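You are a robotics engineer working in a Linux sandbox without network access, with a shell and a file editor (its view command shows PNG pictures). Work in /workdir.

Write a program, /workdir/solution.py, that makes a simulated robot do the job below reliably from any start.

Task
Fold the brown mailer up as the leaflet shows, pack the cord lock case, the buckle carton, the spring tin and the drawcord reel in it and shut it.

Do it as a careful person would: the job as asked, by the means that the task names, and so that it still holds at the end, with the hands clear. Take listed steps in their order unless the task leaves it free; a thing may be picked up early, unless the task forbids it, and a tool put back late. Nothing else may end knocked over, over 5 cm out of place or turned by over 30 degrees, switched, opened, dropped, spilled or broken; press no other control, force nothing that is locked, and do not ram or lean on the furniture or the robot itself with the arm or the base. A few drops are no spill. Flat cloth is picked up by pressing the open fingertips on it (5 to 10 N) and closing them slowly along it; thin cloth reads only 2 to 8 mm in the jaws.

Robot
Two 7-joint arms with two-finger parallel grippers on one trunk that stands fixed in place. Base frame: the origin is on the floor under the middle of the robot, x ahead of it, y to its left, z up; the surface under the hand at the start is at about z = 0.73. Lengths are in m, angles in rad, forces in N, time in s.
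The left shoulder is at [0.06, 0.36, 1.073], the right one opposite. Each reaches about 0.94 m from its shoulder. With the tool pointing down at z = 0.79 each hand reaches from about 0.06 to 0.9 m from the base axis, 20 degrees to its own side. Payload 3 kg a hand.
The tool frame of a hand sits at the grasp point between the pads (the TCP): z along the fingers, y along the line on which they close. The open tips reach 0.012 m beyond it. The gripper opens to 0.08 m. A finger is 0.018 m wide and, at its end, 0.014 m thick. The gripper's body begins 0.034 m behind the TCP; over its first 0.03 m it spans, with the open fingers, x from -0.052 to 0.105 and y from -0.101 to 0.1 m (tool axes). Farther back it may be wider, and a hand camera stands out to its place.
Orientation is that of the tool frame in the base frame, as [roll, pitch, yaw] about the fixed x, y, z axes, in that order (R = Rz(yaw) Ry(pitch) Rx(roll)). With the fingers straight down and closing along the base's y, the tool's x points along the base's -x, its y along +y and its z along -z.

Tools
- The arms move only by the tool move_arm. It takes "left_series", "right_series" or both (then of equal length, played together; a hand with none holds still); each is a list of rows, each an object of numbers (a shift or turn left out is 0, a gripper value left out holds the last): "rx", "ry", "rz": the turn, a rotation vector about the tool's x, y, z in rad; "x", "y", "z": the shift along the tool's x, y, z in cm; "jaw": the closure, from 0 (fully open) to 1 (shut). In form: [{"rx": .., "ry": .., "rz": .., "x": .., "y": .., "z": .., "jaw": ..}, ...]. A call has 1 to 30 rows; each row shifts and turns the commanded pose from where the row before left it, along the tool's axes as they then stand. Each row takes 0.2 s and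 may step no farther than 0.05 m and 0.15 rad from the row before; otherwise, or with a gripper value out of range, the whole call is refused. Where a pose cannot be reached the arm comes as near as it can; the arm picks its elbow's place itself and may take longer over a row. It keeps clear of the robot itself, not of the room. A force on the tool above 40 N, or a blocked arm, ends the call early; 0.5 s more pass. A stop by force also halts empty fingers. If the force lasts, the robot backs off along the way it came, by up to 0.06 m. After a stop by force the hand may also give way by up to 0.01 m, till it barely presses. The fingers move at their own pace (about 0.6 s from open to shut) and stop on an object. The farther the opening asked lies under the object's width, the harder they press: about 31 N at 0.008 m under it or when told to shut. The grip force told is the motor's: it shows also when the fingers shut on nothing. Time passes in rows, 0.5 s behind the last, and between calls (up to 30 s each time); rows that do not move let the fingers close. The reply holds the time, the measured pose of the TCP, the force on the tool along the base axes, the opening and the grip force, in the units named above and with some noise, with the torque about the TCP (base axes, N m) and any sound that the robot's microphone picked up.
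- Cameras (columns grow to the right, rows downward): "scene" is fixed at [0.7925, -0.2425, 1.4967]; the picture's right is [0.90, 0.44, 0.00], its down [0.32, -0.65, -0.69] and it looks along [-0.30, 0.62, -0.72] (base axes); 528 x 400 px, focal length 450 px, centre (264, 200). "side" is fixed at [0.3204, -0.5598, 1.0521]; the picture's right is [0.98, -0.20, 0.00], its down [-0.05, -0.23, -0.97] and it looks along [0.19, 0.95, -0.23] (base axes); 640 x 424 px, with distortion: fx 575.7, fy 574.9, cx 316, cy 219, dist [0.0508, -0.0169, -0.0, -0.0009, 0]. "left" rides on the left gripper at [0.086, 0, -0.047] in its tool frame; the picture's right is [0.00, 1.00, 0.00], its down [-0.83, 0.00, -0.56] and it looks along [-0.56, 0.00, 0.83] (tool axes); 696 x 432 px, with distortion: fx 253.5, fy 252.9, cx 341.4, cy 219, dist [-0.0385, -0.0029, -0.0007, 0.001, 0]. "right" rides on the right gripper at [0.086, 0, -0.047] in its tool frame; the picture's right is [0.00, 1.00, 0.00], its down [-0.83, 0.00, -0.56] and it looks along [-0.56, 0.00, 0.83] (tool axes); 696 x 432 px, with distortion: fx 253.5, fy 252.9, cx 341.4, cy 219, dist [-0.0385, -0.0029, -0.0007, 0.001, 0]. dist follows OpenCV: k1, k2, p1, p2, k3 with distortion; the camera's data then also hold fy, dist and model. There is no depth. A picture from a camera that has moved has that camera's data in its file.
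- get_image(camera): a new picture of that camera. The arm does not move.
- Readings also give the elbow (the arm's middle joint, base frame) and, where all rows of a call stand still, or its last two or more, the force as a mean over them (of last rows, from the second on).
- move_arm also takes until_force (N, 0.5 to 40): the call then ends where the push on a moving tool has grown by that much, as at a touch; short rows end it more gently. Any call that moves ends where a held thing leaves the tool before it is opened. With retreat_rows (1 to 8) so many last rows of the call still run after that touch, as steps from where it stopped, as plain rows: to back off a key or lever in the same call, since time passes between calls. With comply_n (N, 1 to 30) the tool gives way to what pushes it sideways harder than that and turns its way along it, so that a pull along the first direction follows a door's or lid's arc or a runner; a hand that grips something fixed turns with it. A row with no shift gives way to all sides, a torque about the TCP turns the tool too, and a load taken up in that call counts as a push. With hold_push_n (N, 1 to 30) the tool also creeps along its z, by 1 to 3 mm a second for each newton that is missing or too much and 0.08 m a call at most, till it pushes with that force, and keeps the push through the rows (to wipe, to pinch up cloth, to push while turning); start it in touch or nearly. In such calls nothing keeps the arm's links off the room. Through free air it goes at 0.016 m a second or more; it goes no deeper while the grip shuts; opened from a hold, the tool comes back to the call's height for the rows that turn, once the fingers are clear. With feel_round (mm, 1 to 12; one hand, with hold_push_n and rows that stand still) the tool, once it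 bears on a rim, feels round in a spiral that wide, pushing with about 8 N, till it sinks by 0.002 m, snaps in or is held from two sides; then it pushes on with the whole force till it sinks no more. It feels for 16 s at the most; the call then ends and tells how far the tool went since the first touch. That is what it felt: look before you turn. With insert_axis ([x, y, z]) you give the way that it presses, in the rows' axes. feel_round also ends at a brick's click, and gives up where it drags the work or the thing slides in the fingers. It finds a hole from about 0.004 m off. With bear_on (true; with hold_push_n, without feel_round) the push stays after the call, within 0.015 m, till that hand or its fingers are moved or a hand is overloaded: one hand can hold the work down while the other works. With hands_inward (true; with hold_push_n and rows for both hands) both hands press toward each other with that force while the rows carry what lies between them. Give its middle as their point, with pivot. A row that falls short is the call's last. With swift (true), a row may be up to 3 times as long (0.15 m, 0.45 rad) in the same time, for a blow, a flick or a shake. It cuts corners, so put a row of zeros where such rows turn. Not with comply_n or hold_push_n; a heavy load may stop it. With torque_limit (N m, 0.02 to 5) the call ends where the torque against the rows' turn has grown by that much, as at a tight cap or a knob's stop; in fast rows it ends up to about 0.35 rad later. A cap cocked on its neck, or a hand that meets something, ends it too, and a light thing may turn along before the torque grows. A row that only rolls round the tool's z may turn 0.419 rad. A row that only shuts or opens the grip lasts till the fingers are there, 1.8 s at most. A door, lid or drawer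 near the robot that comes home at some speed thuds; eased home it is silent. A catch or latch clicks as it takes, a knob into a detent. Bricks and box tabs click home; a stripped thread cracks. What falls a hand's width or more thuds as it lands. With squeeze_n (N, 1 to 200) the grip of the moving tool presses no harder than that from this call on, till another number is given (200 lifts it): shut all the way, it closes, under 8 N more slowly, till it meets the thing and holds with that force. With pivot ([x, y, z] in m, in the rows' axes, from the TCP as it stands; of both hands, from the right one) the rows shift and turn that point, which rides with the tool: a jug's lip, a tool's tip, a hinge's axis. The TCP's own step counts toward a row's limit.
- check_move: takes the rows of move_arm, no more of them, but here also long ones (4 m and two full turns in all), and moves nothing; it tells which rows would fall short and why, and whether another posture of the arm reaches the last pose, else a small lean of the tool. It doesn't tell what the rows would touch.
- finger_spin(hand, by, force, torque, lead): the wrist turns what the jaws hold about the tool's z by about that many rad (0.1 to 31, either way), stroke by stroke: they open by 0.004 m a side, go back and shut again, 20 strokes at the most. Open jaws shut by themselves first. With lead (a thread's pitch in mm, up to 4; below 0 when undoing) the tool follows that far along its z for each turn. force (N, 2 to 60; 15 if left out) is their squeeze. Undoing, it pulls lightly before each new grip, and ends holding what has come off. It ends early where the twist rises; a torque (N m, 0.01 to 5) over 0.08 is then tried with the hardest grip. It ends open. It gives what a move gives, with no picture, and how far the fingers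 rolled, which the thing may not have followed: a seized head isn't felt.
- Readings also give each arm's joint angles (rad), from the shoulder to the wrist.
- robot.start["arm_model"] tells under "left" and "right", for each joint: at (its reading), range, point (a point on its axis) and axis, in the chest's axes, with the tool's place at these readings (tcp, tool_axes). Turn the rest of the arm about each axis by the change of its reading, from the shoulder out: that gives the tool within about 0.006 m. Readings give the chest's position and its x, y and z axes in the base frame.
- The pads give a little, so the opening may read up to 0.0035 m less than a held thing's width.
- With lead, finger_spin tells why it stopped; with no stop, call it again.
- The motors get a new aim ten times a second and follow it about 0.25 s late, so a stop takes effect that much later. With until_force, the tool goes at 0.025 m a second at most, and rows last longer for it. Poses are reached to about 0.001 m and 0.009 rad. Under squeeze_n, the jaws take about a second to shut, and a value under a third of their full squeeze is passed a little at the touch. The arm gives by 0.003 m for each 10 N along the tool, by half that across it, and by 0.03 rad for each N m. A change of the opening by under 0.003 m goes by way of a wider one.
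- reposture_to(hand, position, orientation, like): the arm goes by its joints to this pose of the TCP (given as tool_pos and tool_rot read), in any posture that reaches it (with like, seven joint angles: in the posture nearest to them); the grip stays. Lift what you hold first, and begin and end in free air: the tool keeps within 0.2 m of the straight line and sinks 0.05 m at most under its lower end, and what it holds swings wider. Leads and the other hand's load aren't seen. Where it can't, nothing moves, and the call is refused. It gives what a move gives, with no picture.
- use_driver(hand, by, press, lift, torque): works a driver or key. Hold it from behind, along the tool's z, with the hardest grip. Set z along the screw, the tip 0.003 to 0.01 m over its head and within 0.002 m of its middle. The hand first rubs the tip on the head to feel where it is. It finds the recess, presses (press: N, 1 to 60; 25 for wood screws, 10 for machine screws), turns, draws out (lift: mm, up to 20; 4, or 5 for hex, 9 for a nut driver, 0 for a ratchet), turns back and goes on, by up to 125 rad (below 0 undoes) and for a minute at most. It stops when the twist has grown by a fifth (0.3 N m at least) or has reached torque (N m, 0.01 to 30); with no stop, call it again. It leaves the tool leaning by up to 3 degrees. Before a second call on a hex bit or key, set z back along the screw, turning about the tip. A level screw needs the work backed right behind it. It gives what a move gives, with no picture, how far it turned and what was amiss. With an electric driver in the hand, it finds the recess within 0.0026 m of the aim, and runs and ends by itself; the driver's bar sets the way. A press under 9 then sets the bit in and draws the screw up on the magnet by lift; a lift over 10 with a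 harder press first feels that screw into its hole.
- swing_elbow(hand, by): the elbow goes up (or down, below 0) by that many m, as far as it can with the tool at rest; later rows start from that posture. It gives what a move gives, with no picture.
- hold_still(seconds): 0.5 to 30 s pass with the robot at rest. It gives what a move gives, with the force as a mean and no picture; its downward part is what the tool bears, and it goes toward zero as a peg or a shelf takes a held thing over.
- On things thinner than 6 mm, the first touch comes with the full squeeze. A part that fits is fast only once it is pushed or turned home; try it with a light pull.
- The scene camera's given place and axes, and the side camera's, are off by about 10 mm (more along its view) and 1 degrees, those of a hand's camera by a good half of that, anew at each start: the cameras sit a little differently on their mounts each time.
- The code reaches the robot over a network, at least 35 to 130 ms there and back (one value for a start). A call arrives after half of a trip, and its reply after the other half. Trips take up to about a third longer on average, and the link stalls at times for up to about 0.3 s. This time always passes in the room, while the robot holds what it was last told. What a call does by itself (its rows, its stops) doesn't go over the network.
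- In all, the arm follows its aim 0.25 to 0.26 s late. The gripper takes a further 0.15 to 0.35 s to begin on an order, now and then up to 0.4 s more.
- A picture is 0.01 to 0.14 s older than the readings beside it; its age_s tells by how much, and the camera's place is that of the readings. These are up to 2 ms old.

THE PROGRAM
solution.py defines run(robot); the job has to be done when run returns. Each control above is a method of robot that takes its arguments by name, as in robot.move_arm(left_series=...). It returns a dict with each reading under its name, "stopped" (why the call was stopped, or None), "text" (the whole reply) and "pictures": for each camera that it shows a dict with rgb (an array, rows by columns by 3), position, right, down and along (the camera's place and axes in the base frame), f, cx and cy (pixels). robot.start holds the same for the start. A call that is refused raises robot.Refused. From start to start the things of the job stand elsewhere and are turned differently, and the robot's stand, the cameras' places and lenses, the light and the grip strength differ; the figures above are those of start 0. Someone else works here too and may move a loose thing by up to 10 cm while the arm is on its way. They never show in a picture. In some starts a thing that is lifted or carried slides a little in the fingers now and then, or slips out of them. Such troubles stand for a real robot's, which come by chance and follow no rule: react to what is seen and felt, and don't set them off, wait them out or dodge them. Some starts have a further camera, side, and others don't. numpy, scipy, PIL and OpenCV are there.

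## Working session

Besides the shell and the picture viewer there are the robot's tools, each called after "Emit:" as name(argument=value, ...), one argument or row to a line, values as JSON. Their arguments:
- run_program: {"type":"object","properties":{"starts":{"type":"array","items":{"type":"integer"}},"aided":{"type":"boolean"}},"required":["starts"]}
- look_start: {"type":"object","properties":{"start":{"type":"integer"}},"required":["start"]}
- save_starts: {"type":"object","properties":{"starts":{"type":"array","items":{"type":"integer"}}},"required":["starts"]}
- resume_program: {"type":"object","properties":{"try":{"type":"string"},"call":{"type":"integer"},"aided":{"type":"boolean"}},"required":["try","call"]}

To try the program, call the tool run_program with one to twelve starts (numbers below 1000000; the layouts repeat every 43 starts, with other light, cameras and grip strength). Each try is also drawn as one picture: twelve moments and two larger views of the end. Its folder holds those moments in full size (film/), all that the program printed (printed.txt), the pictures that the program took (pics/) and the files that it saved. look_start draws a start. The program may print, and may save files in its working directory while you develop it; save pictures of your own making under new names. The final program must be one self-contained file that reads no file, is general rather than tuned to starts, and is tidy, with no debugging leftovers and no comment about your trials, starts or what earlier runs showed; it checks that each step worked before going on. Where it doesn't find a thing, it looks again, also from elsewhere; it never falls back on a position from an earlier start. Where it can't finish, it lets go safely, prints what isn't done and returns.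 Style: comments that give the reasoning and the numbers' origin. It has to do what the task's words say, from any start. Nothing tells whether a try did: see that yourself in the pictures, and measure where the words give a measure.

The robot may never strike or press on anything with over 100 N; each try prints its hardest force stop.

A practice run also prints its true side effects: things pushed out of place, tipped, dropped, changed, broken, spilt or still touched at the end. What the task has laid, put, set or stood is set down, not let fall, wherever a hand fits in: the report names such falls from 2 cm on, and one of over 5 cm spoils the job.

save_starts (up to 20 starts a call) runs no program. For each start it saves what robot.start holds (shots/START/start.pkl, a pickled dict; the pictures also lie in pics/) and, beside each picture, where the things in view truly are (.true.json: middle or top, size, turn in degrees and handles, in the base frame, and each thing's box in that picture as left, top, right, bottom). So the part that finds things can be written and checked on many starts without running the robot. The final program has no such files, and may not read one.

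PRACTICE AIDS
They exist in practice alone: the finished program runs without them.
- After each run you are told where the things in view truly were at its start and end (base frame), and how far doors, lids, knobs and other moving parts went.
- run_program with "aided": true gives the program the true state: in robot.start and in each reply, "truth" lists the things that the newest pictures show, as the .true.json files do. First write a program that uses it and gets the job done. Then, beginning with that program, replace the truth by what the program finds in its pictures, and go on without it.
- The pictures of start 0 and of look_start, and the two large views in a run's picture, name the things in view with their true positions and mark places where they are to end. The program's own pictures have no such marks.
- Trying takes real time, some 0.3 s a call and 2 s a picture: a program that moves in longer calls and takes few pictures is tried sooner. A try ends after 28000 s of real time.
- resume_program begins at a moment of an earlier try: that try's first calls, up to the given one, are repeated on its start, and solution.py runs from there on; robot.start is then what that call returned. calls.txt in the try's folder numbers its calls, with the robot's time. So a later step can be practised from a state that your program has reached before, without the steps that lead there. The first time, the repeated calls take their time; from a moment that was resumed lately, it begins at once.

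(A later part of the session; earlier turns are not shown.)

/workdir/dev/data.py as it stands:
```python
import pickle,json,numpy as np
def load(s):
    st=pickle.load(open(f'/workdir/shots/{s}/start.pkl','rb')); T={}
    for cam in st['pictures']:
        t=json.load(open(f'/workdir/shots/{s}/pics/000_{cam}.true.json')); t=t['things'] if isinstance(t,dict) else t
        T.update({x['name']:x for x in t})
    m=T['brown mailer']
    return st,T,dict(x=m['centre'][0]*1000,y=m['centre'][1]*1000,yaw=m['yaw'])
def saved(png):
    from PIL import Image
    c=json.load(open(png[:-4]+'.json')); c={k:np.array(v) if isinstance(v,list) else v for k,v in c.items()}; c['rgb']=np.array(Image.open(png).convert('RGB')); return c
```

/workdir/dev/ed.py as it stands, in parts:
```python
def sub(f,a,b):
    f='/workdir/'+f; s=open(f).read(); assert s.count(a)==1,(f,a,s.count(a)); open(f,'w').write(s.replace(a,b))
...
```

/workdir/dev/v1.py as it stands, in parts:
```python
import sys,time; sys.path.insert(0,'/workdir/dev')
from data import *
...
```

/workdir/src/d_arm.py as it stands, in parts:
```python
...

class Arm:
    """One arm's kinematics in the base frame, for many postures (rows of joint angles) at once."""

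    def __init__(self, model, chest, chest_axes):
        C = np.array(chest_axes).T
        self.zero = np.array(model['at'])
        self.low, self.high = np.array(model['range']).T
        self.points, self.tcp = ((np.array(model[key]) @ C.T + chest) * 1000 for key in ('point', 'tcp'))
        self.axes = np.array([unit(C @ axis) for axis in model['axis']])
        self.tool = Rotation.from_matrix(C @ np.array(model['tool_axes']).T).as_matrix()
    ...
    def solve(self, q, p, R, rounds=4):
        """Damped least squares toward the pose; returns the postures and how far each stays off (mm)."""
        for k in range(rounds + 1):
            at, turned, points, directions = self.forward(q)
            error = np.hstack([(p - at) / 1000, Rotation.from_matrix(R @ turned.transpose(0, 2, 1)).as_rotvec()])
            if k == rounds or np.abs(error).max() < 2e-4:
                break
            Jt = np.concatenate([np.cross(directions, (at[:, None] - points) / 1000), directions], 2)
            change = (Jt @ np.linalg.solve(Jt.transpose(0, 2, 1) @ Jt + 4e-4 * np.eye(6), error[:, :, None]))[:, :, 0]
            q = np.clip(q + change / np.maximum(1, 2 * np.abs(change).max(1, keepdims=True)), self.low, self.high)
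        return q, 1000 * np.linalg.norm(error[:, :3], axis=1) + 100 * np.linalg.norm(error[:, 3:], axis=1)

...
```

```bash
cd /workdir; sed -n 1,330p src/g_fold.py
```

```text
# ---------------------------------------------------------------- raising the front and back walls
# A crease springs back: bent to an angle, it comes to rest at about 0.6 of what that angle has over 14 degrees.
# So whatever has to stay up by itself is bent well beyond its place. Waypoints are in the mailer's frame.

def turned_round(way):
    """The same waypoints with the camera on the other side of the fingers."""
    return [(w[0], w[1] @ np.diag([-1.0, -1.0, 1.0]), *w[2:]) for w in way]


def variants():
    """The ways of doing a thing from either side, with the camera either way round."""
    return [lambda way, side=side, turn=turn: turn(on_side(side, way)) for side in (1, -1) for turn in (list, turned_round)]


def tip_corners(opening=0):
    """The corners of the fingertips' end, in the tool frame."""
    return np.array([(x, side * (13.5 + opening / 2), TIP) for x in (-9, 9) for side in (-1, 1)])


def wedge(turn, roll, tilt, y, z):
    """The shut fingertips before the front wall, with their foremost corner at y and their lowest at z."""
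    R = rot(X, tilt) @ rot(Y, roll) @ rot(Z, turn) @ down(-Y)
    corners = tip_corners() @ R.T
    return vec(35, y - corners[:, 1].max(), z - corners[:, 2].min()), R, 0


def raise_front(bot):
    """One hand holds the blank down; the other works a corner of its fingertips under the front wall's edge.

    The fingertips are as blunt as the card is thick. Pressed against the edge (at y = -113), they roll so that
    the corner in touch carries it up, then swivel the other corner in below it, and rock back onto their heel.
    """
    if bot.state.get('front', 0) > 40:
        return
    start = wedge(-8, 0, 2, -124, 20)
    wriggle = [wedge(*w) for w in ((-8, 5, 3, -109.5, 0), (-8, 11, 5, -109, 0), (0, 11, 6, -109, 0), (8, 11, 7, -108.5, 0),
                                   (8, 8, 15, -107.5, 0), (8, 4, 24, -105, 0), (4, 0, 25, -102, 3))]
    push = [wedge(0, 0, 25, -55.5 - 48 * cos(a) - HALF_CARD * sin(a), 48 * sin(a) - 7.6) for a in range(20, 106, 5)]
    work = [start, wriggle[1], wriggle[5], push[8], push[-1]]
    # The holding fingertips touch at z = 18; 7 mm more give about 20 N.
    holds = [turn([(vec(x, y, z), lean(away, 25) @ down(away), 58) for z in (50, 23, 11)])
             for x, y, away in ((35, 35, Y), (-30, 66, -X)) for turn in (list, turned_round)]
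    options = []
    for worker in OTHER:
        bot.set_frame(worker, bot.state)
        bot.set_frame(OTHER[worker], bot.state)
        for variant in variants():
            q, cost = bot.plan(worker, variant(work))
            for hold in holds if cost < UNREACHABLE else ():
                swept = bot.arm[worker].balls(q)
                total = cost + bot.plan(OTHER[worker], variant(hold), None, swept)[1]
                options.append((total, worker, variant, variant(hold), swept))
    if not options:
        raise Trouble('the front wall is out of reach')
    _, worker, variant, hold, swept = min(options, key=lambda option: option[0])
    holder = OTHER[worker]
    bot.approach(holder, hold, swept)
    bot.go(holder, hold[1:2], step=15)
    bot.holding[holder] = 'base'
    bot.go(holder, hold[2:] * 2, step=4)
    bot.approach(worker, variant(work))
    bot.go(worker, variant([wedge(-8, 0, 2, -121, 4)]), step=8)
    bot.go(worker, variant([wedge(-8, 0, 2, -120, 0)] * 2 + [wedge(-8, 0, 2, -109.5, 0)]), step=2, again=0)
    # Where the edge is as seen, it holds the hand back by 3 mm; the rest is what the look was off by.
    off = bot.short(worker)[1] + 3
    for _ in range(3):
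        if off < 1.2:
            break
        bot.shift(worker, 2 * Y, step=2, again=0)
        wriggle = [moved(w, y=2) for w in wriggle]
        off = bot.short(worker)[1] + 3
    bot.go(worker, variant([moved(w, y=off) for w in wriggle]), step=1.5, turn=0.035, again=0)
    bot.go(worker, variant(push), step=6)
    bot.wait(3)
    bot.go(worker, variant(push[::-3] + [moved(push[2], y=-30, z=10)]), step=15)
    bot.rise(worker)
    bot.release(holder)
    bot.rise(holder)
    bot.check(worker, {'front': (55, 35, 80)})


def front_grip(angle, lift=0, opening=None, up=50, x=63, tilt=25):
    """The jaws on the front wall, which stands at this angle; the hand leans outward along the wall."""
    Q = rot(X, 90 - angle)
    return vec(x, -55.5, HALF_CARD + lift) + Q @ Z * up, Q @ lean(X, tilt) @ down(X), opening


def pinch(bot, hand, way, kind, leave_room=None):
    """Comes in along the way's first two waypoints and shuts the jaws on the card."""
    bot.approach(hand, way, leave_room)
    bot.holding[hand] = kind
    bot.go(hand, way[1:2], step=15)
    bot.grip(hand, 0)
    still_pinched(bot, hand)


def still_pinched(bot, hand):
    if not 1.5 < bot.width(hand) < 8:
        raise Trouble(f'the {hand} hand has no hold of the {bot.holding[hand]}')


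def carry_places(start, goal, step=20):
    """The places that the blank passes, turning about its middle (y = 80), which goes straight."""
    def middle(place):
        return vec(place['x'] - 80 * sin(place['yaw']), place['y'] + 80 * cos(place['yaw']))

    turn = wrap(goal['yaw'] - start['yaw'])
    places = []
    for share in np.linspace(0, 1, 2 + int(max(distance(start, goal), 4 * abs(turn)) / step)):
        (x, y), yaw = middle(start) + share * (middle(goal) - middle(start)), start['yaw'] + share * turn
        places.append({'x': x + 80 * sin(yaw), 'y': y - 80 * cos(yaw), 'yaw': yaw})
    return places


def bring(bot, goal):
    """Carries the mailer to the goal by its front wall, in two goes where one arm cannot turn it so far."""
    def way_of(hand, variant, tilt, places):
        angle = max(64, bot.state['front'])
        # Lifted by 45 mm it clears what lies about; the tuck's end trails on the table.
        grips = variant([front_grip(a, lift, w, up, 58, tilt) for a, lift, w, up in
                         ((angle, 0, 44, 95), (angle, 0, 44, 49), (max(angle, 70), 45, 0, 49), (max(angle, 70), 0, 0, 49))])
        way = grips[:2]
        for place, grip in [(place, grips[2]) for place in places] + [(places[-1], grips[3])]:
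            R = rot(Z, place['yaw'])
            way.append(bot.to_frame(hand, (vec(place['x'], place['y'], TABLE) + R @ grip[0], R @ grip[1])))
        return way

    for _ in range(3):
        if near(bot.state, goal, 20, 6):
            return
        for hand in OTHER:
            bot.release(hand)
            bot.set_frame(hand, bot.state)
        whole = carry_places(bot.state, goal, 60)
        options = []
        for penalty, places in ((0, whole), (8, whole[:len(whole) // 2 + 1])):
            options += [(bot.plan(hand, way_of(hand, variant, tilt, places))[1] + penalty, hand, variant, tilt, places)
                        for hand in OTHER for variant in variants() for tilt in (0, 25)]
            cost, *best = min(options, key=lambda option: option[0])
            if cost < 8:
                break
        hand, places = best[0], best[-1]
        pinch(bot, hand, way_of(*best), 'front wall')
        way = way_of(*best)
        bot.go(hand, way[2:-1], step=20, turn=0.1)
        bot.go(hand, way[-1:], step=12)
        bot.expect(places[-1])
        bot.release(hand)
        bot.rise(hand)
        bot.look([hand], {'front': 15})
    if not near(bot.state, goal, 20, 6):
        raise Trouble('the mailer is not at the place of work')


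def tip_up_base(bot):
    """The back wall has no free edge to get under. So the lid is held down and the base is swung up about the
    back crease by the front wall; laid down again, it leaves the lid standing off the table."""
    def grip(angle, opening=None, up=48):
        return front_grip(angle, 0, opening, up, 55, 0)

    def tipped(angle):
        # The front wall leans back meanwhile, so that the hand can stay nearly upright.
        return moved(grip(angle + np.interp(angle, [0, 25, 65], [72, 50, 30])), y=111 * (1 - cos(angle)), z=111 * sin(angle))

    if bot.state.get('back', 0) > 12:
        return
    bring(bot, bot.first_place)
    angle = max(64, bot.state['front'])
    hold = [(vec(-64, 165, z), lean(-X, 25) @ down(-X), 70) for z in (40, 22, 12)]
    work = [grip(angle, 44, 95), grip(angle), tipped(25), tipped(50), tipped(65), grip(125)]
    bot.set_frame('right', bot.state)
    bot.approach('left', hold, bot.sweep('right', work))
    bot.holding['left'] = 'lid'
    bot.go('left', hold[1:2])
    bot.go('left', hold[2:] * 2, step=4)
    pinch(bot, 'right', work, 'front wall')
    bot.go('right', [tipped(a) for a in [*range(0, 65, 5), *range(65, 29, -5)]], step=12)
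    bot.shift('left', 20 * Z, vec(-130, 0, 50), vec(0, -40, 100))
    del bot.holding['left']
    bot.go('right', [tipped(a) for a in range(25, -1, -5)], step=12)
    still_pinched(bot, 'right')
    bot.go('right', [grip(a) for a in [*range(79, 126, 7), 125]])
    bot.wait(4)
    bot.go('right', [grip(a) for a in range(121, 71, -7)])
    bot.release('right')
    bot.rise('right')
    bot.expect({'lid': 5})
    bot.check('right', {'front': (70, 55, 85), 'back': (18, 10, 40), 'base': (16, -5, 40)})


def raise_back(bot):
    """The left hand's fingers get under the tuck's end and push lid and back wall over; the right holds a flap down."""
    def push(angle, reach, tilt, up=0):
        """The fingers' side, `up` mm from their end, at this reach from the back crease."""
        point = vec(np.interp(angle, [70, 110], [40, 0]), 55.5 + reach * cos(angle), reach * sin(angle))
        return touching(point, lean(Y, tilt) @ down(-Y), (9, 0, TIP - up), 0)

    def under_tuck(angle):
        # The tuck's end (217 mm out) is let slide down the fingers: friction then helps to lift it and cannot jam it.
        return push(angle, 217, np.interp(angle, [20, 60], [15, 33]), np.interp(angle - rest, [0, 8, 40], [30, 22, 15]))

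    if bot.state['back'] > 65:
        return
    bring(bot, bot.first_place)
    # 12 mm below the touch, the holding fingers press with about 25 N.
    hold = [(vec(168, 0, z), lean(X, 18) @ down(X), 80) for z in (55, 20, 5.5)]
    bot.approach('right', hold)
    bot.holding['right'] = 'flap'
    bot.go('right', hold[1:2], step=12)
    bot.go('right', hold[2:] * 2, step=5)
    bot.expect({'base': 0})
    rest = bot.state['back'] + 0.73 * bot.state.get('lid', 0)
    way = [moved(under_tuck(rest), y=9, z=50), moved(under_tuck(rest), y=9)] + [under_tuck(a) for a in np.arange(rest + 8, 62, 8)]
    # Toward the end the fingers slide down to the back wall, so that its crease bends and not the lid's.
    way += [push(angle, reach, 35) for angle, reach in ((70, 195), (80, 187), (90, 180), (100, 172), (110, 160), (118, 120),
                                                        (124, 90), (130, 80), (136, 80))]
    bot.approach('left', way)
    bot.go('left', way[1:-6], step=20)
    bot.go('left', way[-6:-1], step=15)
    bot.go('left', way[-1:], step=5)
    bot.wait(12)
    bot.expect({'back': 74})
    bot.go('left', way[:-10:-1] + [push(55, 215, 20)], step=25)
    bot.rise('left')
    bot.release('right')
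    bot.rise('right')
    bot.check('right', {'back': (76, 65, 90), 'lid': (4, -8, 14)})


# ---------------------------------------------------------------- ears and side walls
# Waypoints are written for the right side and mirrored for the left.

def lid_grip(hand, angle, lift=0, opening=None, out=0, bend=0):
    """The jaws on the lid's upper corner, the back wall standing at this angle."""
    Q, way_in = rot(X, angle + bend), unit([-1, -1, 0])
    crease = vec(0, 55.5, HALF_CARD + lift) + rot(X, angle) @ Y * 58
    return on_side(SIDE[hand], [(crease + Q @ (vec(74, 99.5, 0) - out * way_in), Q @ axes(way_in, -Z), opening)])[0]


def hold_lid(bot, hand):
    """Takes the lid's corner, where the hand is out of the other's way, slides the mailer to the place of work
    and presses it down."""
    if bot.holding.get(hand) == 'lid':
        return
    if not near(bot.state, bot.place, 200, 15):
        bring(bot, bot.place)
    angle, bend = bot.state['back'], bot.state.get('lid', 0)
    bot.set_frame(hand, bot.state)
    way = [lid_grip(hand, angle, 0, 60, 70, bend), lid_grip(hand, angle, bend=bend)]
    shift = rot(Z, -bot.state['yaw']) @ vec(bot.place['x'] - bot.state['x'], bot.place['y'] - bot.state['y'], 0)
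    pinch(bot, hand, way + [moved(lid_grip(hand, *p), *shift) for p in ((92, 0), (70, 85))], 'lid')
    if not near(bot.state, bot.place, 15, 4):
        bot.release(OTHER[hand])
        bot.set_frame(hand, bot.place)
        bot.go(hand, [lid_grip(hand, angle, 2, bend=bend)], step=15, turn=0.05)
        bot.expect(bot.place)
    bot.go(hand, [lid_grip(hand, angle, -4, bend=bend)], step=2)
    bot.go(hand, [lid_grip(hand, 82, -4)], step=6)
    bot.expect({'back': 82, 'lid': 0})


def back_ear_start(angle):
    """The rear finger's pad behind the back ear; the open jaws then reach round it."""
    out = rot(Z, -0.6 * max(angle, 0)) @ X
    opening = np.interp(angle, [10, 50], [44, 26])
    point = vec(90, 59, 32) + rot(Z, -angle) @ vec(35, HALF_CARD, 0)
    return touching(point, lean(out, 22) @ down(out), (-9, -opening / 2, TIP), opening)


def back_ear_push(angle):
    """The inner finger of the open hand against the back ear, 38 mm from its crease."""
    along, normal = rot(Z, -angle) @ X, rot(Z, -angle) @ Y
    # The middle of the fingertip keeps this far from the card's middle.
    away = HALF_CARD + 7.5 * abs(normal[0]) + 9 * abs(normal[1])
    return touching(vec(90, 59, 30) + 38 * along + away * normal, lean(-Y, 15) @ down(-Y), (0, 47.5, TIP), 80)


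def fold_back_ear(bot, hand):
    """Bends the ear to 145 degrees, so that it rests at 73. The wing above it leaves no room for a pinch."""
    start, push = back_ear_start, back_ear_push
    parts = [([moved(start(-12), 45, 0, 30), moved(start(-12), 30), start(-12)], 45),
             ([start(a) for a in range(0, 81, 10)], 10),
             ([start(a) for a in (60, 40, 20)] + [moved(start(20), 40, -10, 10), moved(start(20), 60, -20, 60),
                                                  moved(push(28), 35, -10, 50), moved(push(28), 30)], 45),
             ([push(a) for a in range(28, 149, 10)], 10),
             ([push(a) for a in range(138, 57, -20)] + [moved(push(58), 20), moved(push(58), 20, -10, 48)], 45)]
    bot.approach(hand, on_side(SIDE[hand], [w for way, _ in parts for w in way[::2]]))
    for way, step in parts:
        bot.go(hand, on_side(SIDE[hand], way), step=step)


def fold_front_ear(bot, hand):
    """Pinches the ear and turns it about its crease. A push would tip the front wall in and dig the ear into the flap."""
    def grip(angle, opening=None):
        turn = rot(X, 6) @ rot(Z, angle)  # the front wall is kept at 84 degrees, so that the ear rises as it turns
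        return vec(90, -55.5, HALF_CARD) + turn @ vec(35, 0, 36), turn @ down(X), opening

    def way(turn):
        rest = bot.state.get(f'{hand} front ear', 0)
        astride = moved(grip(rest, 40), y=4 - 38 * cos(bot.state['front']))
        return turn(on_side(SIDE[hand], [moved(astride, z=55), astride]
                            + [grip(a) for a in [*np.arange(rest, 142, 8), 142, 142, *range(134, 77, -8)]]
                            + [grip(76, 24)] * 3 + [moved(grip(76), z=55)]))

    bot.set_frame(hand, bot.state)
    turn = min((list, turned_round), key=lambda turn: bot.plan(hand, way(turn)[::3], bot.balls(OTHER[hand]))[1])
    pinch(bot, hand, way(turn), 'front ear')
    bot.go(hand, way(turn)[2:])
    del bot.holding[hand]


def fold_ears(bot, hand):
    for ear, fold in ((f'{hand} back ear', fold_back_ear), (f'{hand} front ear', fold_front_ear)):
        if bot.state.get(ear, 0) < 55:
            fold(bot, hand)
            bot.rise(hand)
            bot.check(hand, {ear: (73, 55, 180)})
            bot.expect({ear: 73})


def flap_ramp(angle, tilt, y=-28):
    """The side of the shut fingers, 22 mm from their end, under the tip of the side flap (122 mm long)."""
    tip = vec(93.4, y, HALF_CARD) + rot(Y, -angle) @ vec(122, 0, -HALF_CARD)
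    return touching(tip, lean(X, tilt) @ down(X), (-9, 0, TIP - 22), 0)


def flap_peg(x, z, tilt, turn, y):
    """The shut fingertips with their innermost corner at x and z."""
```

```bash
cd /workdir; sed -n 330,600p src/g_fold.py; cat dev/build.sh; cat dev/p.sh; cat dev/mock2.py
```

```text
    """The shut fingertips with their innermost corner at x and z."""
    R = lean(X, tilt) @ down(rot(Z, -turn) @ X)
    corner = min(tip_corners() @ R.T, key=lambda corner: corner[0])
    return vec(x - corner[0], y, z - corner[2]), R, 0


def raise_flap(bot, hand):
    """The other hand lifts the mailer by 85 mm; this one gets under the side flap, which rises on it as the
    mailer comes down again, and pushes it upright."""
    def holder_at(lift):
        # Aloft, the back wall is let lean back, or the base would hang down.
        return lid_grip(holder, np.interp(lift, [0, 40], [78, 70]), lift)

    holder, side = OTHER[hand], SIDE[hand]
    lifts = vec(85, 80, 73, 65, 55, 45, 35, 25, 15, 7, 0, -3.5)
    heights = np.maximum(0, 0.92 * lifts)
    ramp = [moved(flap_ramp(np.degrees(np.arcsin((heights[0] - z) / 122)), 29, -15), 3, 0, z) for z in heights]
    under = [moved(ramp[0], 28, 0, 40), moved(ramp[0], 28), ramp[0]]
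    up = [flap_ramp(a, 35) for a in (44, 50, 56)] + [flap_peg(95 + 98 * cos(a), HALF_CARD + 98 * sin(a), 35, 0, -28)
                                                    for a in range(64, 95, 6)]
    bot.approach(hand, on_side(side, [moved(under[0], z=30)] + under + ramp[::3] + up[::2]))
    bot.go(holder, [holder_at(z) for z in (3, 20, 85)], step=20, turn=0.1)
    try:
        bot.go(hand, on_side(side, under), step=18)
        bot.together({holder: [holder_at(z) for z in lifts], hand: on_side(side, ramp)}, step=12)
    except Trouble:
        # What is held aloft is set down before it is let go of.
        bot.go(holder, [holder_at(0)], step=12, again=0)
        raise
    bot.go(hand, on_side(side, up), step=12)
    bot.wait(2)
    bot.go(hand, on_side(side, up[::-2] + [moved(up[0], 30)]), step=30)
    bot.rise(hand)
    bot.check(hand, {f'{hand} outer wall': (46, 30, 70)})
    still_pinched(bot, holder)


def prepare_side(bot, hand):
    """Folds in the ears of this hand's side, and leaves the side flap resting half raised."""
    holder = OTHER[hand]
    if bot.state.get(f'{hand} outer wall', 0) > 28:
        return
    hold_lid(bot, holder)
    fold_ears(bot, hand)
    raise_flap(bot, hand)
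    # If the lid has slid in the jaws, it is taken anew for the next step.
    if np.abs(bot.to_frame(holder, (vec(bot.state['x'], bot.state['y'], TABLE), np.eye(3)))[0]).max() > 5:
        bot.release(holder)


# ---------------------------------------------------------------- rolling the side walls in

def straddle(pad, z, opening, y=-12):
    """The jaws across the side wall, the inner pad at x = pad and the fingertips at z."""
    return vec(pad + opening / 2, y, z + TIP), down(-Y), opening


def corner_grip(x, y, z, opening, turn, tilt=0, roll=0):
    """The jaws aslant across the front corner, given by the outer finger's pad."""
    out, along = rot(Z, -turn) @ X, rot(Z, -turn) @ Y
    return touching(vec(x, y, z), lean(out, tilt) @ lean(-along, roll) @ down(-along), (0, -opening / 2, TIP), opening)


def flap_upright(bot, hand):
    """Waypoints from beside the resting flap till it stands nearly upright, with the hand turning meanwhile."""
    angle = min(bot.state[f'{hand} outer wall'] - 13, 50)
    ramp = [flap_ramp(a, np.interp(a, [25, 45], [25, 35])) for a in np.linspace(angle, 60, 5)]
    return [moved(ramp[0], 25, 0, 40), moved(ramp[0], 25)] + ramp + [flap_peg(135, 91, 35, 30, -25)]


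def seat_wall(bot, hand, y):
    """Closes the jaws on the doubled wall and presses its top down with the palm till both tabs click home."""
    def both_pads(z, opening, x=90):
        return straddle(x - opening / 2, z, opening, y)

    def go(way, **options):
        bot.go(hand, on_side(SIDE[hand], way), **options)

    go([straddle(*p, y) for p in ((52, 33, 45), (57, 28, 40), (62, 24, 35), (67, 22, 30), (72, 22, 24), (78, 22, 18))], step=4)
    bot.clicks = 0
    # The wall is three cards thick, 9.4 mm. The tabs slip into their slots only while it is held lightly.
    for light in (9, 7, 4):
        go([both_pads(20, 14, 88)] * 2, step=6)
        bot.grip(hand, 0)
        if bot.width(hand) > 16:
            raise Trouble(f'the {hand} inner wall is jammed')
        bot.grip(hand, light)
        go([both_pads(12, light)], step=3)
        go([both_pads(9, light)] * 2, step=3)
        go([both_pads(9, 14)] * 3)
        go([straddle(70, 9, 30, y)] * 2 + [straddle(70, 25, 30, y)])
        if bot.clicks >= 2:
            break
    bot.rise(hand)
    bot.expect({'front': 89, 'back': 89, f'{hand} front ear': 90, f'{hand} back ear': 90})
    bot.check(hand, {f'{hand} outer wall': (90, 82, 98), f'{hand} wall top': (86, 65, 110), f'{hand} inner wall': (94, 65, 125)})


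def roll_right(bot):
    """The inner wall fits between the front and back walls only if both stand upright. The left hand sets the
    back wall so; the right catches the front wall with its outer finger while the inner one folds the flap over."""
    hold_lid(bot, 'left')
    up = flap_upright(bot, 'right') + [flap_peg(*p) for p in ((128, 93, 35, 60, -25), (120, 94, 32, 90, -28),
                                                              (107, 95, 26, 110, -30), (95, 96, 18, 125, -34))]
    catch = [corner_grip(120, -78, 76, 56, 55, 20, 4)] + [
        corner_grip(*p, 66, 70, 23, 12) for p in ((110, -90, 68), (100, -92, 58), (92, -90, 49), (92, -74, 49), (92, -57, 49))]
    fold = [corner_grip(*p) for p in ((93, -56.5, 48, 64, 60, 18, 12), (94, -56, 47, 60, 50, 11, 12), (95, -55, 43, 56, 43, 4, 8))]
    square = [corner_grip(*p) for p in ((97, -55, 42, 54, 25), (98, -52, 42, 52, 10), (98, -40, 40, 50, 0), (97, -22, 35, 50, 0))]
    bot.approach('right', up + catch + fold + square)
    bot.go('right', up[1:] + catch[:2], step=11)
    bot.go('left', [lid_grip('left', 92, -6, bend=-1)], step=8)
    bot.go('right', catch[2:], step=8)
    bot.go('right', fold, step=5, turn=0.08)
    bot.go('right', square, step=6, turn=0.1)
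    seat_wall(bot, 'right', -22)


def roll_left(bot):
    """Both walls now stay up. The outer finger pushes the flap over, the inner one draws its end down inside."""
    bring(bot, bot.place)
    angle = bot.state['front']
    pinch(bot, 'right', [front_grip(angle, 0, 50, 100), front_grip(angle)], 'front wall')
    bot.go('right', [front_grip(90, -3.5)] * 2, step=2)
    up = flap_upright(bot, 'left') + [flap_peg(*p) for p in ((128, 93, 35, 60, -20), (120, 94, 32, 90, -12),
                                                             (107, 95, 26, 90, -12), (95, 96, 18, 90, -12))]
    over = [straddle(*p) for p in ((90, 98, 50), (72, 88, 50), (60, 76, 50), (50, 63, 55))]
    inside = [straddle(*p) for p in ((48, 50, 55), (47, 44, 50), (47, 35, 50))]
    bot.approach('left', on_side(-1, up + over + inside))
    for way, step in ((up[1:], 12), (over, 8), (inside, 5)):
        bot.go('left', on_side(-1, way), step=step)
    seat_wall(bot, 'left', -12)
    bot.park('right')


# ---------------------------------------------------------------- shutting the lid

def sideways(tilt=75):
    return lean(X, tilt) @ down(-X)


def hold_ledge(bot, hand):
    """Lays both fingers on a side wall's top (61 mm high) and presses with about 12 N."""
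    def ledge(z):
        return touching(vec(91, -17, 61 + z), sideways(79), (-9, 0, TIP), 50)

    if bot.holding.get(hand) == 'ledge':
        return
    way = on_side(SIDE[hand], [moved(ledge(30), 50), ledge(12), ledge(0), ledge(-6)])
    bot.approach(hand, way)
    bot.holding[hand] = 'ledge'
    bot.go(hand, way[1:3], step=25)
    bot.go(hand, way[3:] * 2, step=3)


def bend_tuck(bot):
    """The left hand pinches the tuck and turns it about its crease; the lid gives way by about an eighth of that."""
    def grip(angle, out=0, opening=None):
        lid, R = -0.12 * angle, lean(X, 55) @ down(-X)
        Q = rot(X, angle + lid)
        return vec(0, 55.5, 59.5) + rot(X, lid) @ Z * 107.6 + Q @ (vec(62, 0, 35) - out * R[:, 2]), Q @ R, opening

    if bot.state.get('tuck', 0) > 32:
        return
    bring(bot, bot.place)
    hold_ledge(bot, 'right')
    angle = bot.state.get('tuck', 0)
    pinch(bot, 'left', on_side(-1, [grip(angle, 50, 50), grip(angle), grip(50), grip(100), grip(50, 60)]), 'tuck')
    bot.go('left', on_side(-1, [grip(a) for a in [*np.arange(angle, 100, 9), *[100] * 5, *range(95, 49, -9)]]))
    bot.grip('left', 24)
    bot.go('left', on_side(-1, [grip(50, 60)]))
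    del bot.holding['left']
    bot.rise('left')
    bot.check('left', {'tuck': (47, 32, 65)})


def bend_wing(bot, hand):
    """A finger pushes the wing round from behind; the jaws then squeeze it flat on the lid, so that it rests at 93."""
    def push(angle):
        opening, reach = np.interp(angle, [30, 70, 90, 135], [10, 40, 40, 28]), np.interp(angle, [60, 90, 135], [40, 27, 32])
        # The front finger pushes first, with its outer face; from 90 degrees on it pulls with its pad.
        spot = (9, -opening / 2 - np.interp(angle, [70, 90], [13.5, 0]), TIP)
        return touching(vec(82, 55.5, 120) + rot(Z, -angle) @ vec(reach, HALF_CARD, 0), sideways(), spot, opening)

    def go(way, **options):
        bot.go(hand, on_side(SIDE[hand], way), **options)

    if bot.state.get(f'{hand} wing', 0) > 84:
        return
    bring(bot, bot.place)
    hold_ledge(bot, OTHER[hand])
    behind = moved(push(-12), y=22)
    bot.approach(hand, on_side(SIDE[hand], [moved(behind, 40), behind, push(50), push(135)]))
    go([behind])
    go([push(a) for a in range(0, 91, 10)], step=8)
    go([push(a) for a in range(99, 136, 9)], step=6)
    (x, _, z), R, _ = moved(push(135), -3)
    go([(vec(x, 51, z), R, 18), (vec(x, 53, z), R, 10)])
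    go([(vec(x, 54, z), R, 3)] * 6)
    go([(vec(x, 45, z), R, 50)] * 3 + [(vec(x + 90, 45, z), R, 50)])
    bot.rise(hand)
    bot.check(hand, {f'{hand} wing': (95, 84, 115)})


def shut_lid(bot):
    """The right hand's open jaws stand like a roof over the lid's front edge: the rear finger presses the lid
    down while the front one steers the tuck in behind the front wall."""
    def on_lid(slope):
        point = vec(68, 55.5, 59.5) + rot(X, -slope) @ vec(0, -90, HALF_CARD)
        return touching(point, sideways(), (-9, -13.5, TIP), 0)

    def roof(slope, tuck, tilt):
        """The front pad on the tuck, 30 mm from its crease; opened so far that the rear fingertip meets the lid."""
        hinge, lid = vec(20, 55.5, 59.5), rot(X, -slope)
        point = hinge + lid @ (-107.6 * Y + rot(X, tuck) @ vec(0, -30, HALF_CARD))
        opening = min(80, (HALF_CARD - (point - hinge) @ lid[:, 2]) / (rot(X, tilt)[:, 1] @ lid[:, 2]))
        return touching(point, lean(-Y, tilt) @ down(X), (0, opening / 2, TIP), opening)

    def flat(y, z, opening):
        """Upright, given by the rear pad."""
        return touching(vec(20, y, z), down(X), (0, -opening / 2, TIP), opening)

    bring(bot, bot.place) if bot.state.get('lid', 0) < 10 else None
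    hold_ledge(bot, 'left')
    if bot.state.get('lid', 0) < 18:
        # The lid is first pushed down from behind, so that it rests leaning forward.
        bot.approach('right', [moved(on_lid(98), 60), on_lid(98), on_lid(30)])
        bot.go('right', [on_lid(98)])
        bot.go('right', [on_lid(a) for a in range(90, 29, -5)], step=10)
        bot.go('right', [on_lid(a) for a in range(40, 71, 10)] + [moved(on_lid(70), 40, 0, 30)])
        bot.expect({'lid': 27})
    if bot.state['lid'] < 70:
        way = [roof(*r) for r in ((56, 46, 5), (48, 48, 5), (42, 56, 5), (38, 70, 5), (35, 85, 6), (33, 98, 7),
                                  (31, 110, 8), (28, 110, 11), (24, 109, 14), (20, 106, 16))]
        bot.approach('right', [moved(way[0], z=30)] + way)
        bot.go('right', way, step=5)
        # The rear finger keeps the lid down while the front one rises clear of the front wall.
        p, R, opening = way[-1]
        _, y, z = p + R @ vec(0, -opening / 2, TIP)
        bot.go('right', [flat(y, z - 2, opening + 4), flat(y, 64, opening + 8)], step=4, turn=0.06)
        bot.go('right', [flat(y, 100, 0), flat(-35, 100, 0), flat(-35, 80, 0)], step=15)
    else:
        bot.approach('right', [flat(-35, 110, 0), flat(-35, 60, 0)])
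    bot.go('right', [flat(-35, 59.5, 0)] * 2, step=4)
    bot.wait(2)
    bot.rise('right')
    bot.release('left')
    bot.rise('left')
    bot.expect({'lid': 90, 'tuck': 90})
    bot.look_from_both_sides()
    if abs(bot.state['lid'] - 90) > 6:
        raise Trouble('the lid has not stayed shut')
#!/bin/bash
# [SLOW="{'expr':(chunk,[cams])}"] build.sh final | LAST AID ATTEMPTS [run step]
cd /workdir
if [ "$1" = final ]; then cat src/[a-z]_*.py > solution.py; else
python3 - "$@" <<'P'
import sys,glob,os,pickle
a=sys.argv[1:]; t=open('dev/tail.py').read()
for k,v in dict(LAST=a[0],AID=a[1],ATTEMPTS=a[2],RESUME=repr((a[3],int(a[4]))) if len(a)>3 else 'None',SLOW=os.environ.get('SLOW','{}')).items(): t=t.replace(f'__{k}__',v)
open('solution.py','w').write(''.join(open(f).read() for f in sorted(glob.glob('src/[a-z]_*.py')))+t)
if len(a)>3:
    L=pickle.load(open(f'runs/{a[3]}/log.pkl','rb')); n=len(open(f'runs/{a[3]}/calls.txt').read().strip().split('\n'))
    last=int([l for l in open(f'runs/{a[3]}/printed.txt') if '=== end' in l][-1].split(']')[0][1:]); n=int(open(f'runs/{a[3]}/calls.txt').read().strip().split('\n')[-1].split()[0])
    print('resume at call',n-last+L['marks'][int(a[4])]['n'])
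P
fi
python3 -m py_compile solution.py
#!/bin/bash
# p.sh run from to : compact log (no joints, no stale angles)
sed -n "/^\[$2\]/,/^\[$3\]/p" /workdir/runs/$1*/printed.txt | sed -E 's/ q \[.*//; s/ [A-Za-z]+=-?[0-9]+\?//g; s/ +/ /g; s/\[ /[/g'
"""kinematics-only check of src/ over the layouts: mock2.py [-v] starts..."""
import sys,glob,time,os
os.environ['OMP_NUM_THREADS']=os.environ['OPENBLAS_NUM_THREADS']='1'
from data import *
exec(compile(''.join(open(f).read() for f in sorted(glob.glob('/workdir/src/[a-z]_*.py'))),'/workdir/solution.py','exec'))
cv2.setNumThreads(1)
np.set_printoptions(precision=1,suppress=True,linewidth=200)
VERB='-v' in sys.argv
class Mock:
    class Refused(Exception): pass
    def __init__(s,n):
        s.st,s.T,s.m=load(n); st=s.st; s.arm={h:Arm(st['arm_model'][h],st['chest position'],st['chest axes']) for h in OTHER}
        s.q={h:np.array([st[h+'_joint angles']]) for h in OTHER}; s.w={h:.08 for h in OTHER}; s.t=0; s.cmd={h:[x[0] for x in s.arm[h].forward(s.q[h])[:2]] for h in OTHER}
        s.start=dict(st,**s.reply()); s.reset(); s.bot=None
    def reset(s): s.near={}; s.g=s.c=999; s.cost=0; s.slack=9; s.jump=0
    def reply(s):
        r=dict(stopped=None,text='click click',clock=s.t)
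        for h,a in s.arm.items():
            p,R,_,_=a.forward(s.q[h]); r.update({h+'_tool_pos':p[0]/1000,h+'_tool_rot':Rotation.from_matrix(R[0]).as_euler('xyz'),h+'_ft_force':[0,0,0],h+'_width':s.w[h],h+'_joint angles':s.q[h][0]})
        return r
    def check(s):
        B={h:s.arm[h].balls(s.q[h]) for h in OTHER}; g=gap(B['left'],B['right'])[0]; c=min(s.bot.room.clearance(b)[0] for b in B.values())
        s.g=min(s.g,g); s.c=min(s.c,c); s.slack=min(s.slack,*[np.minimum(s.q[h]-a.low,a.high-s.q[h]).min() for h,a in s.arm.items()])
        if VERB and min(g,c)<0:
            f=sys._getframe(1)
            while f.f_code.co_name in('go','grip','shift','rise','together','move_arm','reposture_to','swing','approach'): f=f.f_back
            key=(f.f_code.co_name,f.f_lineno,'arm' if g<c else 'room'); b=B['left']; wl=s.bot.room.wall-b[0][0,:,1]-b[1]
            D=np.linalg.norm(B['left'][0][0][:,None]-B['right'][0][0],axis=2)-b[1][:,None]-b[1]
            if min(g,c)<s.near.get(key,(0,))[0]: s.near[key]=(round(min(g,c)),tuple(map(int,np.unravel_index(D.argmin(),D.shape))) if g<c else ('wall',int(wl.argmin()),round(wl.min())),s.q['left'][0],s.q['right'][0])
    def move_arm(s,left_series=None,right_series=None,**kw):
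        S={h:x for h,x in(('left',left_series),('right',right_series)) if x}
        for i in range(max(map(len,S.values()))):
            for h,x in S.items():
                row=x[i]; p,R=s.cmd[h]; d=np.array([row.get(c,0) for c in'xyz'])*10; rv=[row.get('r'+c,0) for c in'xyz']
                assert np.linalg.norm(d)<=50 and np.linalg.norm(rv)<=.15
                s.cmd[h]=p+R@d,R@Rotation.from_rotvec(rv).as_matrix(); q,_=s.arm[h].solve(s.q[h],*s.cmd[h],10); s.jump=max(s.jump,np.abs(q-s.q[h]).max()); s.q[h]=q
                if 'jaw' in row: s.w[h]=.08*(1-row['jaw'])
            s.t+=.2; s.check()
        s.t+=.6; return s.reply()
    def reposture_to(s,hand,position,orientation,like):
        s.cmd[hand]=np.array(position)*1000,Rotation.from_euler('xyz',orientation).as_matrix(); q0=s.q[hand]; q1,_=s.arm[hand].solve(np.array([like]),*s.cmd[hand],10)
        for u in np.linspace(0,1,12): s.q[hand]=q0+(q1-q0)*u; s.check()
        s.t+=3; s.cost=max(s.cost,s.bot.lastcost); return s.reply()
    def hold_still(s,seconds): s.t+=seconds; return s.reply()
_Bot=Bot
class Bot(_Bot):
    def plan(s,*a): r=super().plan(*a); s.lastcost=r[1]; return r
    def shot(s,hand,picture=None): return super().shot(hand,s.robot.st['pictures'][hand]) if s.robot.t==0 else s.first[hand]
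    def look(s,hands,doubt=None):
        for h in hands: s.set_frame(h,s.state)
    def spot(s,name,shots,area):
        if name not in s.items: t=s.robot.T[name]; s.items[name]=dict(x=t['centre'][0]*1000,y=t['centre'][1]*1000,yaw=0 if is_round(name) else t['yaw'])
        return True
    def width(s,hand):
        f=sys._getframe(1); return f.f_locals['grasp'][1] if 'grasp' in f.f_locals else super().width(hand)
still_pinched=lambda *a:None
_shift=shift_item
def shift_item(bot,name,swept): bot.shifts+=name[0]; return _shift(bot,name,swept)
for n in [int(a) for a in sys.argv[1:] if a!='-v']:
    r=Mock(n); bot=r.bot=Bot(r); bot.first={h:bot.shot(h) for h in OTHER}; bot.shifts=''
    find_blank=lambda shots:r.m; fine_fit=lambda *a:(r.m,1); o=''; t0=time.time()
    for i,(name,step) in enumerate(STEPS):
        r.reset(); t=r.t; c=time.time()
        try: step(bot)
        except Trouble as e:
            o+=f' !!{i} {e}'
            if VERB: import traceback; print([(f.name,f.lineno) for f in traceback.extract_tb(e.__traceback__)],r.q)
            break
        for k,v in r.near.items(): print('     ',k,v)
        if VERB: print(i,name,f'sim {r.t-t:.0f} cpu {time.time()-c:.1f} cost {r.cost:.1f} gap {r.g:.0f} room {r.c:.0f} slack {r.slack:.2f} jump {r.jump:.2f}')
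        bad=(f'c{r.cost:.0f}'*int(r.cost>12)+f'g{r.g:.0f}'*int(r.g<5)+f'r{r.c:.0f}'*int(r.c<5 and i>0)+f's{r.slack:.2f}'*int(r.slack<.03)+f'j{r.jump:.1f}'*int(r.jump>.6))
        if bad: o+=f' {i}:{bad}'
    bot.place=bot.place or ROOM; bot.first_place=bot.first_place or ROOM; print(n,f"X{bot.first_place['x']:.0f}/{bot.place['x']:.0f} Y{bot.place['y']:.0f} sim {r.t:.0f} cpu {time.time()-t0:.0f} [{bot.shifts}]",o,flush=True)
```

```bash
cd /workdir; pkill -f mock2.py; cat dev/tail.py; cd dev; timeout 300 python3 mock2.py -v 0 2>&1 | tail -22
```

```text
# ================= DEV ONLY =================
import pickle, time, json, os, sys, linecache
SLOW = __SLOW__
np.set_printoptions(precision=1, suppress=True, linewidth=200)
LAST = __LAST__
RESUME = __RESUME__
AID = __AID__
TN = {'front wall': 'front', 'back wall': 'back', 'tuck flap': 'tuck', 'left lid wing': 'left wing', 'right lid wing': 'right wing'}
AB = {'base': 'R', 'front': 'F', 'back': 'B', 'lid': 'L', 'tuck': 'T'}
for s_ in ('left', 'right'):
    for a_, b_ in (('outer wall', 'O'), ('wall top', 'P'), ('inner wall', 'I'), ('front ear', 'fe'), ('back ear', 'be'), ('wing', 'W')): AB[s_ + ' ' + a_] = s_[0] + b_
class Count:
    def __init__(s, robot): s._r = robot; s.n = 0; s.Refused = robot.Refused; s.start = robot.start; s.T = {}; s.fresh = set(); s.note(robot.start); s.clock = 0
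    def note(s, r):
        t = r.get('truth') or []; t = t['things'] if isinstance(t, dict) else t
        s.T.update({x['name']: x for x in t}); s.fresh = {x['name'] for x in t}; s.clock = float((re.search(r'(?:clock|time)\D{0,4}([\d.]+)', r.get('text', '')) or [0, s.__dict__.get('clock', 0)])[1])
    def __getattr__(s, name):
        def call(**kw):
            s.n += 1; r = getattr(s._r, name)(**kw); s.note(r)
            notes = [l for l in r['text'].split('\n') if l and not l.startswith(('clock', 'left_', 'right_', 'chest', 'left joints allow', 'right joints allow', 'stopped', 'stops so far', 'picture'))]
            if notes and name != 'get_image': print(f'[{s.n}] NOTE', notes)
            if r.get('stopped'): print(f'[{s.n}] STOP', r['stopped'][:150])
            return r
        return call
    def true(s):
        m = s.T.get('brown mailer')
        if not m: return None
        st = {'x': m['centre'][0] * 1000, 'y': m['centre'][1] * 1000, 'yaw': m['yaw'], 'base': m['tilt']}
        for n, t in s.T.items():
            k = TN.get(n[13:], n[13:])
            if 'now' in t and k in AB: st[k] = t['now']
        return st
_Bot = Bot
class Bot(_Bot):
    def say(s, *a): print(f'[{s.robot.n}]', *a)
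    def angles(s, hand):
        t = s.robot.true()
        if not t: return ''
        m = s.robot.T['brown mailer']; R, o = s.frame[hand]; d = R.T @ (np.array(m['centre']) * 1000 - o)
        return ' '.join(f"{AB[k]}={v:.0f}{'' if any(TN.get(n[13:], n[13:]) == k for n in s.robot.fresh) else '?'}" for k, v in t.items() if k in AB and k != 'base' and abs(v) > 2.5) + f" M({d[0]:.0f},{d[1]:.0f},{d[2]:.0f}) y{wrap(m['yaw'] - np.degrees(np.arctan2(R[1, 0], R[0, 0]))):.0f} t{m['tilt']}"
    def together(s, ways, *a, **kw):
        f = sys._getframe(1)
        while f.f_code.co_name in ('go', 'grip', 'shift', 'rise', 'together'): f = f.f_back
        src = linecache.getline('solution.py', f.f_lineno).strip(); n = len(next(iter(ways.values())))
        for key, (chunk, cams) in SLOW.items():
            if not kw.pop('whole', 0) and n > chunk and eval(key, {'fn': f.f_code.co_name, 'src': src, 'n': n, **f.f_locals}):
                for i in range(0, n, chunk):
                    s.together({h: w[i:i + chunk] for h, w in ways.items()}, *a, **kw)
                    for c in cams: s.robot.get_image(camera=c)
                return
        try: super().together(ways, *a, **kw)
        finally:
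            for h in ways: s.say('   ', f'{f.f_code.co_name}:{f.f_lineno}', h[0], np.round(s.pose(h)[0]).astype(int), 'e', s.short(h), 'F', s.force(h), 'w', round(s.width(h), 1), '|', s.angles(h), 'q', s.joints(h)[0])
    def swing(s, hand, way, leave_room=None):
        s.lastplan = None
        try: super().swing(hand, way, leave_room)
        except Exception: s.say('   swing FAILED', hand, s.lastplan and s.lastplan[1], s.joints(hand)); raise
        q, c = s.lastplan
        s.say('   swing', hand[0], f'cost {c:.1f}', q[0], '' if np.abs(q[0] - s.joints(hand)[0]).max() < 0.15 else f'DIFFERS {s.joints(hand)[0]}')
    def plan(s, *a):
        s.lastplan = super().plan(*a); return s.lastplan
    def shot(s, hand, picture=None):
        picture = s.robot.get_image(camera=hand)['pictures'][hand]
        s.taken.append(dict(n=s.robot.n, hand=hand, reply={k: v for k, v in s.reply.items() if k.startswith(('left', 'right'))}, true=s.robot.true(), things={k: v for k, v in s.robot.T.items() if k in ITEMS}))
        return super().shot(hand, picture)
    def report(s, t, share, prior, doubt, hands):
        e = {k: wrap(s.state.get(k, 0) - t.get(k, 0)) if k not in 'xy' else s.state[k] - t[k] for k in s.state}
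        d = rot(Z, -t['yaw']) @ vec(e['x'], e['y'], 0)
        s.say('LOOK', ''.join(h[0] for h in hands), f"{share:.2f} err({d[0]:.1f},{d[1]:.1f}) {e['yaw']:.1f}", ' '.join(f'{AB[k]}{s.state[k]:.0f}({e[k]:+.0f})' for k in e if k in AB and (abs(e[k]) > 2.5 or k in doubt)))
        return e, d
    def look(s, hands, doubt=None):
        prior = dict(s.state); t0 = time.time(); fail = None
        try: super().look(hands, doubt)
        except Trouble as e: fail = e
        t = s.robot.true(); s.looks.append(dict(n=s.robot.n, count=len(hands), prior=prior, doubt=doubt or {}, got=dict(s.state), share=SHARE[0]))
        if t:
            e, d = s.report(t, SHARE[0], prior, doubt or {}, hands)
            if AID and (fail or np.abs(d).max() > 4 or abs(e['yaw']) > 2.5 or any(abs(e[k]) > 12 and not ('ear' in k and min(s.state[k], t.get(k, 0)) > 55) for k in (doubt or {}))):
                s.say('!!! AIDED', fail); fail = None; s.expect({k: v for k, v in t.items() if k in 'x y yaw' or k in (doubt or {})})
                for h in hands: s.set_frame(h, s.state)
        else: s.say('LOOK', f'{SHARE[0]:.2f}', {AB.get(k, k): round(v) for k, v in s.state.items()})
        if fail: raise fail
    def spot(s, name, shots, area):
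        ok = super().spot(name, shots, area); t = s.robot.T.get(name)
        if ok and t: i = s.items[name]; s.say('SPOT', name, f"({i['x']:.0f},{i['y']:.0f}) err({i['x'] - t['centre'][0] * 1000:.1f},{i['y'] - t['centre'][1] * 1000:.1f}) {0 if is_round(name) else wrap(2 * (i['yaw'] - t['yaw'])) / 2:.0f} score {i['score']:.2f}")
        else: s.say('SPOT', name, ok and s.items[name])
        return ok
SHARE = [0]; _fit = fit_mailer
def fit_mailer(*a):
    r = _fit(*a); SHARE[0] = r[1]; return r
KEEP = ('aim', 'frame', 'room', 'high', 'mount', 'state', 'items', 'holding', 'first_place', 'place')
def run(robot):
    t0 = time.time(); r = Count(robot); first = 0
    if RESUME:
        log = pickle.load(open(f'/workdir/runs/{RESUME[0]}/log.pkl', 'rb')); first = RESUME[1]
        r.start = {**robot.start, **log['model']}
    bot = Bot(r); bot.taken = []; bot.looks = []; marks = {}
    if RESUME:
        m = log['marks'][first]; room = Room.__new__(Room); room.__dict__ = m['room']; m['room'] = room; r.T = {**m.pop('T'), **r.T}; m.pop('n'); bot.__dict__.update(m)
    try:
        for number, (name, step) in list(enumerate(STEPS))[first:LAST + 1]:
            bot.say(f'=== {number} {name} t={r.clock:.0f} real {time.time() - t0:.0f}')
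            if number: marks[number] = pickle.loads(pickle.dumps({**{k: getattr(bot, k) for k in KEEP}, 'room': bot.room.__dict__, 'T': r.T, 'n': r.n}))
            if not achieve(bot, name, step): print('Not done:', name); break
            if number == 0:
                bot.say('room', bot.room.edge, bot.room.wall, bot.room.foot(bot.place['y']), bot.first_place, bot.place, bot.mount)
                if r.true(): bot.report(r.true(), 0, {}, {}, '')
        else:
            if LAST + 1 < len(STEPS): marks[LAST + 1] = pickle.loads(pickle.dumps({**{k: getattr(bot, k) for k in KEEP}, 'room': bot.room.__dict__, 'T': r.T, 'n': r.n}))
    finally:
        bot.say(f'=== end t={r.clock:.0f} real {time.time() - t0:.0f}', bot.angles('left'))
        pickle.dump(dict(marks=marks, taken=bot.taken, looks=bot.looks, mount=bot.mount, model={k: r.start[k] for k in ('arm_model', 'chest position', 'chest axes')}), open('log.pkl', 'wb'))
ATTEMPTS = __ATTEMPTS__
      ('survey', 938, 'room') (-10, ('wall', 29, -10), array([-0.5, -0.5,  0. ,  2.6,  0. ,  1. , -0.5]), array([ 0.5, -0.3, -0.1,  2.4, -0. ,  1. , -1.1]))
0 finding the things sim 18 cpu 6.1 cost 4.0 gap 115 room -10 slack 0.18 jump 0.00
1 making room sim 0 cpu 0.1 cost 0.0 gap 999 room 999 slack 9.00 jump 0.00
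2 raising the front wall sim 40 cpu 6.3 cost 4.3 gap 18 room 73 slack 0.22 jump 0.33
3 bending the back crease sim 51 cpu 4.6 cost 2.4 gap 46 room 71 slack 0.27 jump 0.23
4 raising the back wall sim 43 cpu 1.2 cost 0.7 gap 40 room 49 slack 0.45 jump 0.31
5 folding in the left ears sim 73 cpu 3.4 cost 14.4 gap 51 room 13 slack 0.00 jump 0.26
6 folding in the right ears sim 70 cpu 2.9 cost 2.9 gap 54 room 149 slack 0.15 jump 0.30
7 rolling in the right wall sim 35 cpu 1.1 cost 25.1 gap 30 room 167 slack 0.10 jump 0.29
8 rolling in the left wall sim 48 cpu 1.3 cost 5.3 gap 11 room 124 slack 0.17 jump 0.33
9 packing the spring tin sim 24 cpu 2.3 cost 0.6 gap 279 room 26 slack 0.27 jump 0.13
10 packing the cord lock case sim 21 cpu 1.2 cost 0.3 gap 279 room 111 slack 0.27 jump 0.14
11 packing the buckle carton sim 22 cpu 1.7 cost 0.4 gap 326 room 134 slack 0.27 jump 0.13
12 packing the drawcord reel sim 20 cpu 2.9 cost 4.2 gap 326 room 47 slack 0.11 jump 0.17
13 bending the tuck sim 28 cpu 1.4 cost 11.8 gap 148 room 54 slack 0.26 jump 0.24
14 bending the left wing sim 19 cpu 0.4 cost 1.0 gap 155 room 54 slack 0.38 jump 0.18
15 bending the right wing sim 32 cpu 0.7 cost 12.4 gap 155 room 73 slack 0.03 jump 0.32
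[('<module>', 64), ('shut_lid', 1717), ('approach', 853), ('swing', 757)] {'left': array([[-0.1,  0.6, -0. ,  2.3,  1.4,  1.4,  0.2]]), 'right': array([[ 1.4,  0.2, -0.8,  2. ,  0.2,  1. ,  2. ]])}
0 X420/490 Y124 sim 541 cpu 38 []  5:c14s0.00 7:c25 15:c12 !!16 the right arm cannot reach
```

```bash
cd /workdir; cat dev/ed.py; python3 - <<'P'
import sys; sys.path.insert(0,'/workdir/dev')
from ed import *
sub('d_arm.py',"""            change = (Jt @ np.linalg.solve(Jt.transpose(0, 2, 1) @ Jt + 4e-4 * np.eye(6), error[:, :, None]))[:, :, 0]
""","""            change = damped_step(Jt, error)
            # A joint at the end of its range is left out, so that the others make up for it.
            stuck = np.where(change > 0, q >= self.high, q <= self.low)
            if stuck.any():
                change = damped_step(Jt * ~stuck[:, :, None], error)
""")
sub('d_arm.py',"""class Arm:
""","""def damped_step(Jt, error):
    return (Jt @ np.linalg.solve(Jt.transpose(0, 2, 1) @ Jt + 4e-4 * np.eye(6), error[:, :, None]))[:, :, 0]


class Arm:
""")
P
cd dev; timeout 500 python3 mock2.py 0 3 4 2>&1 | tail -22
```

```text
def sub(f,a,b):
    f='/workdir/'+f; s=open(f).read(); assert s.count(a)==1,(f,a,s.count(a)); open(f,'w').write(s.replace(a,b))
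def between(f,a,b,new):
    f='/workdir/'+f; s=open(f).read(); assert s.count(a)==1,(f,a,s.count(a)); i=s.index(a); j=s.index(b,i) if b else len(s); open(f,'w').write(s[:i]+new+s[j:])
0 X420/490 Y124 sim 541 cpu 39 []  5:c14s0.00 7:c25 15:c12 !!16 the right arm cannot reach
3 X420/490 Y188 sim 204 cpu 24 [c]  2:g-8 3:g-8 !!5 the right arm cannot reach
4 X420/490 Y34 sim 484 cpu 36 [b]  !!13 the right arm cannot reachTraceback (most recent call last):
  File "<stdin>", line 3, in <module>
  File "/workdir/dev/ed.py", line 2, in sub
    f='/workdir/'+f; s=open(f).read(); assert s.count(a)==1,(f,a,s.count(a)); open(f,'w').write(s.replace(a,b))
                       ~~~~^^^
FileNotFoundError: [Errno 2] No such file or directory: '/workdir/d_arm.py'
```

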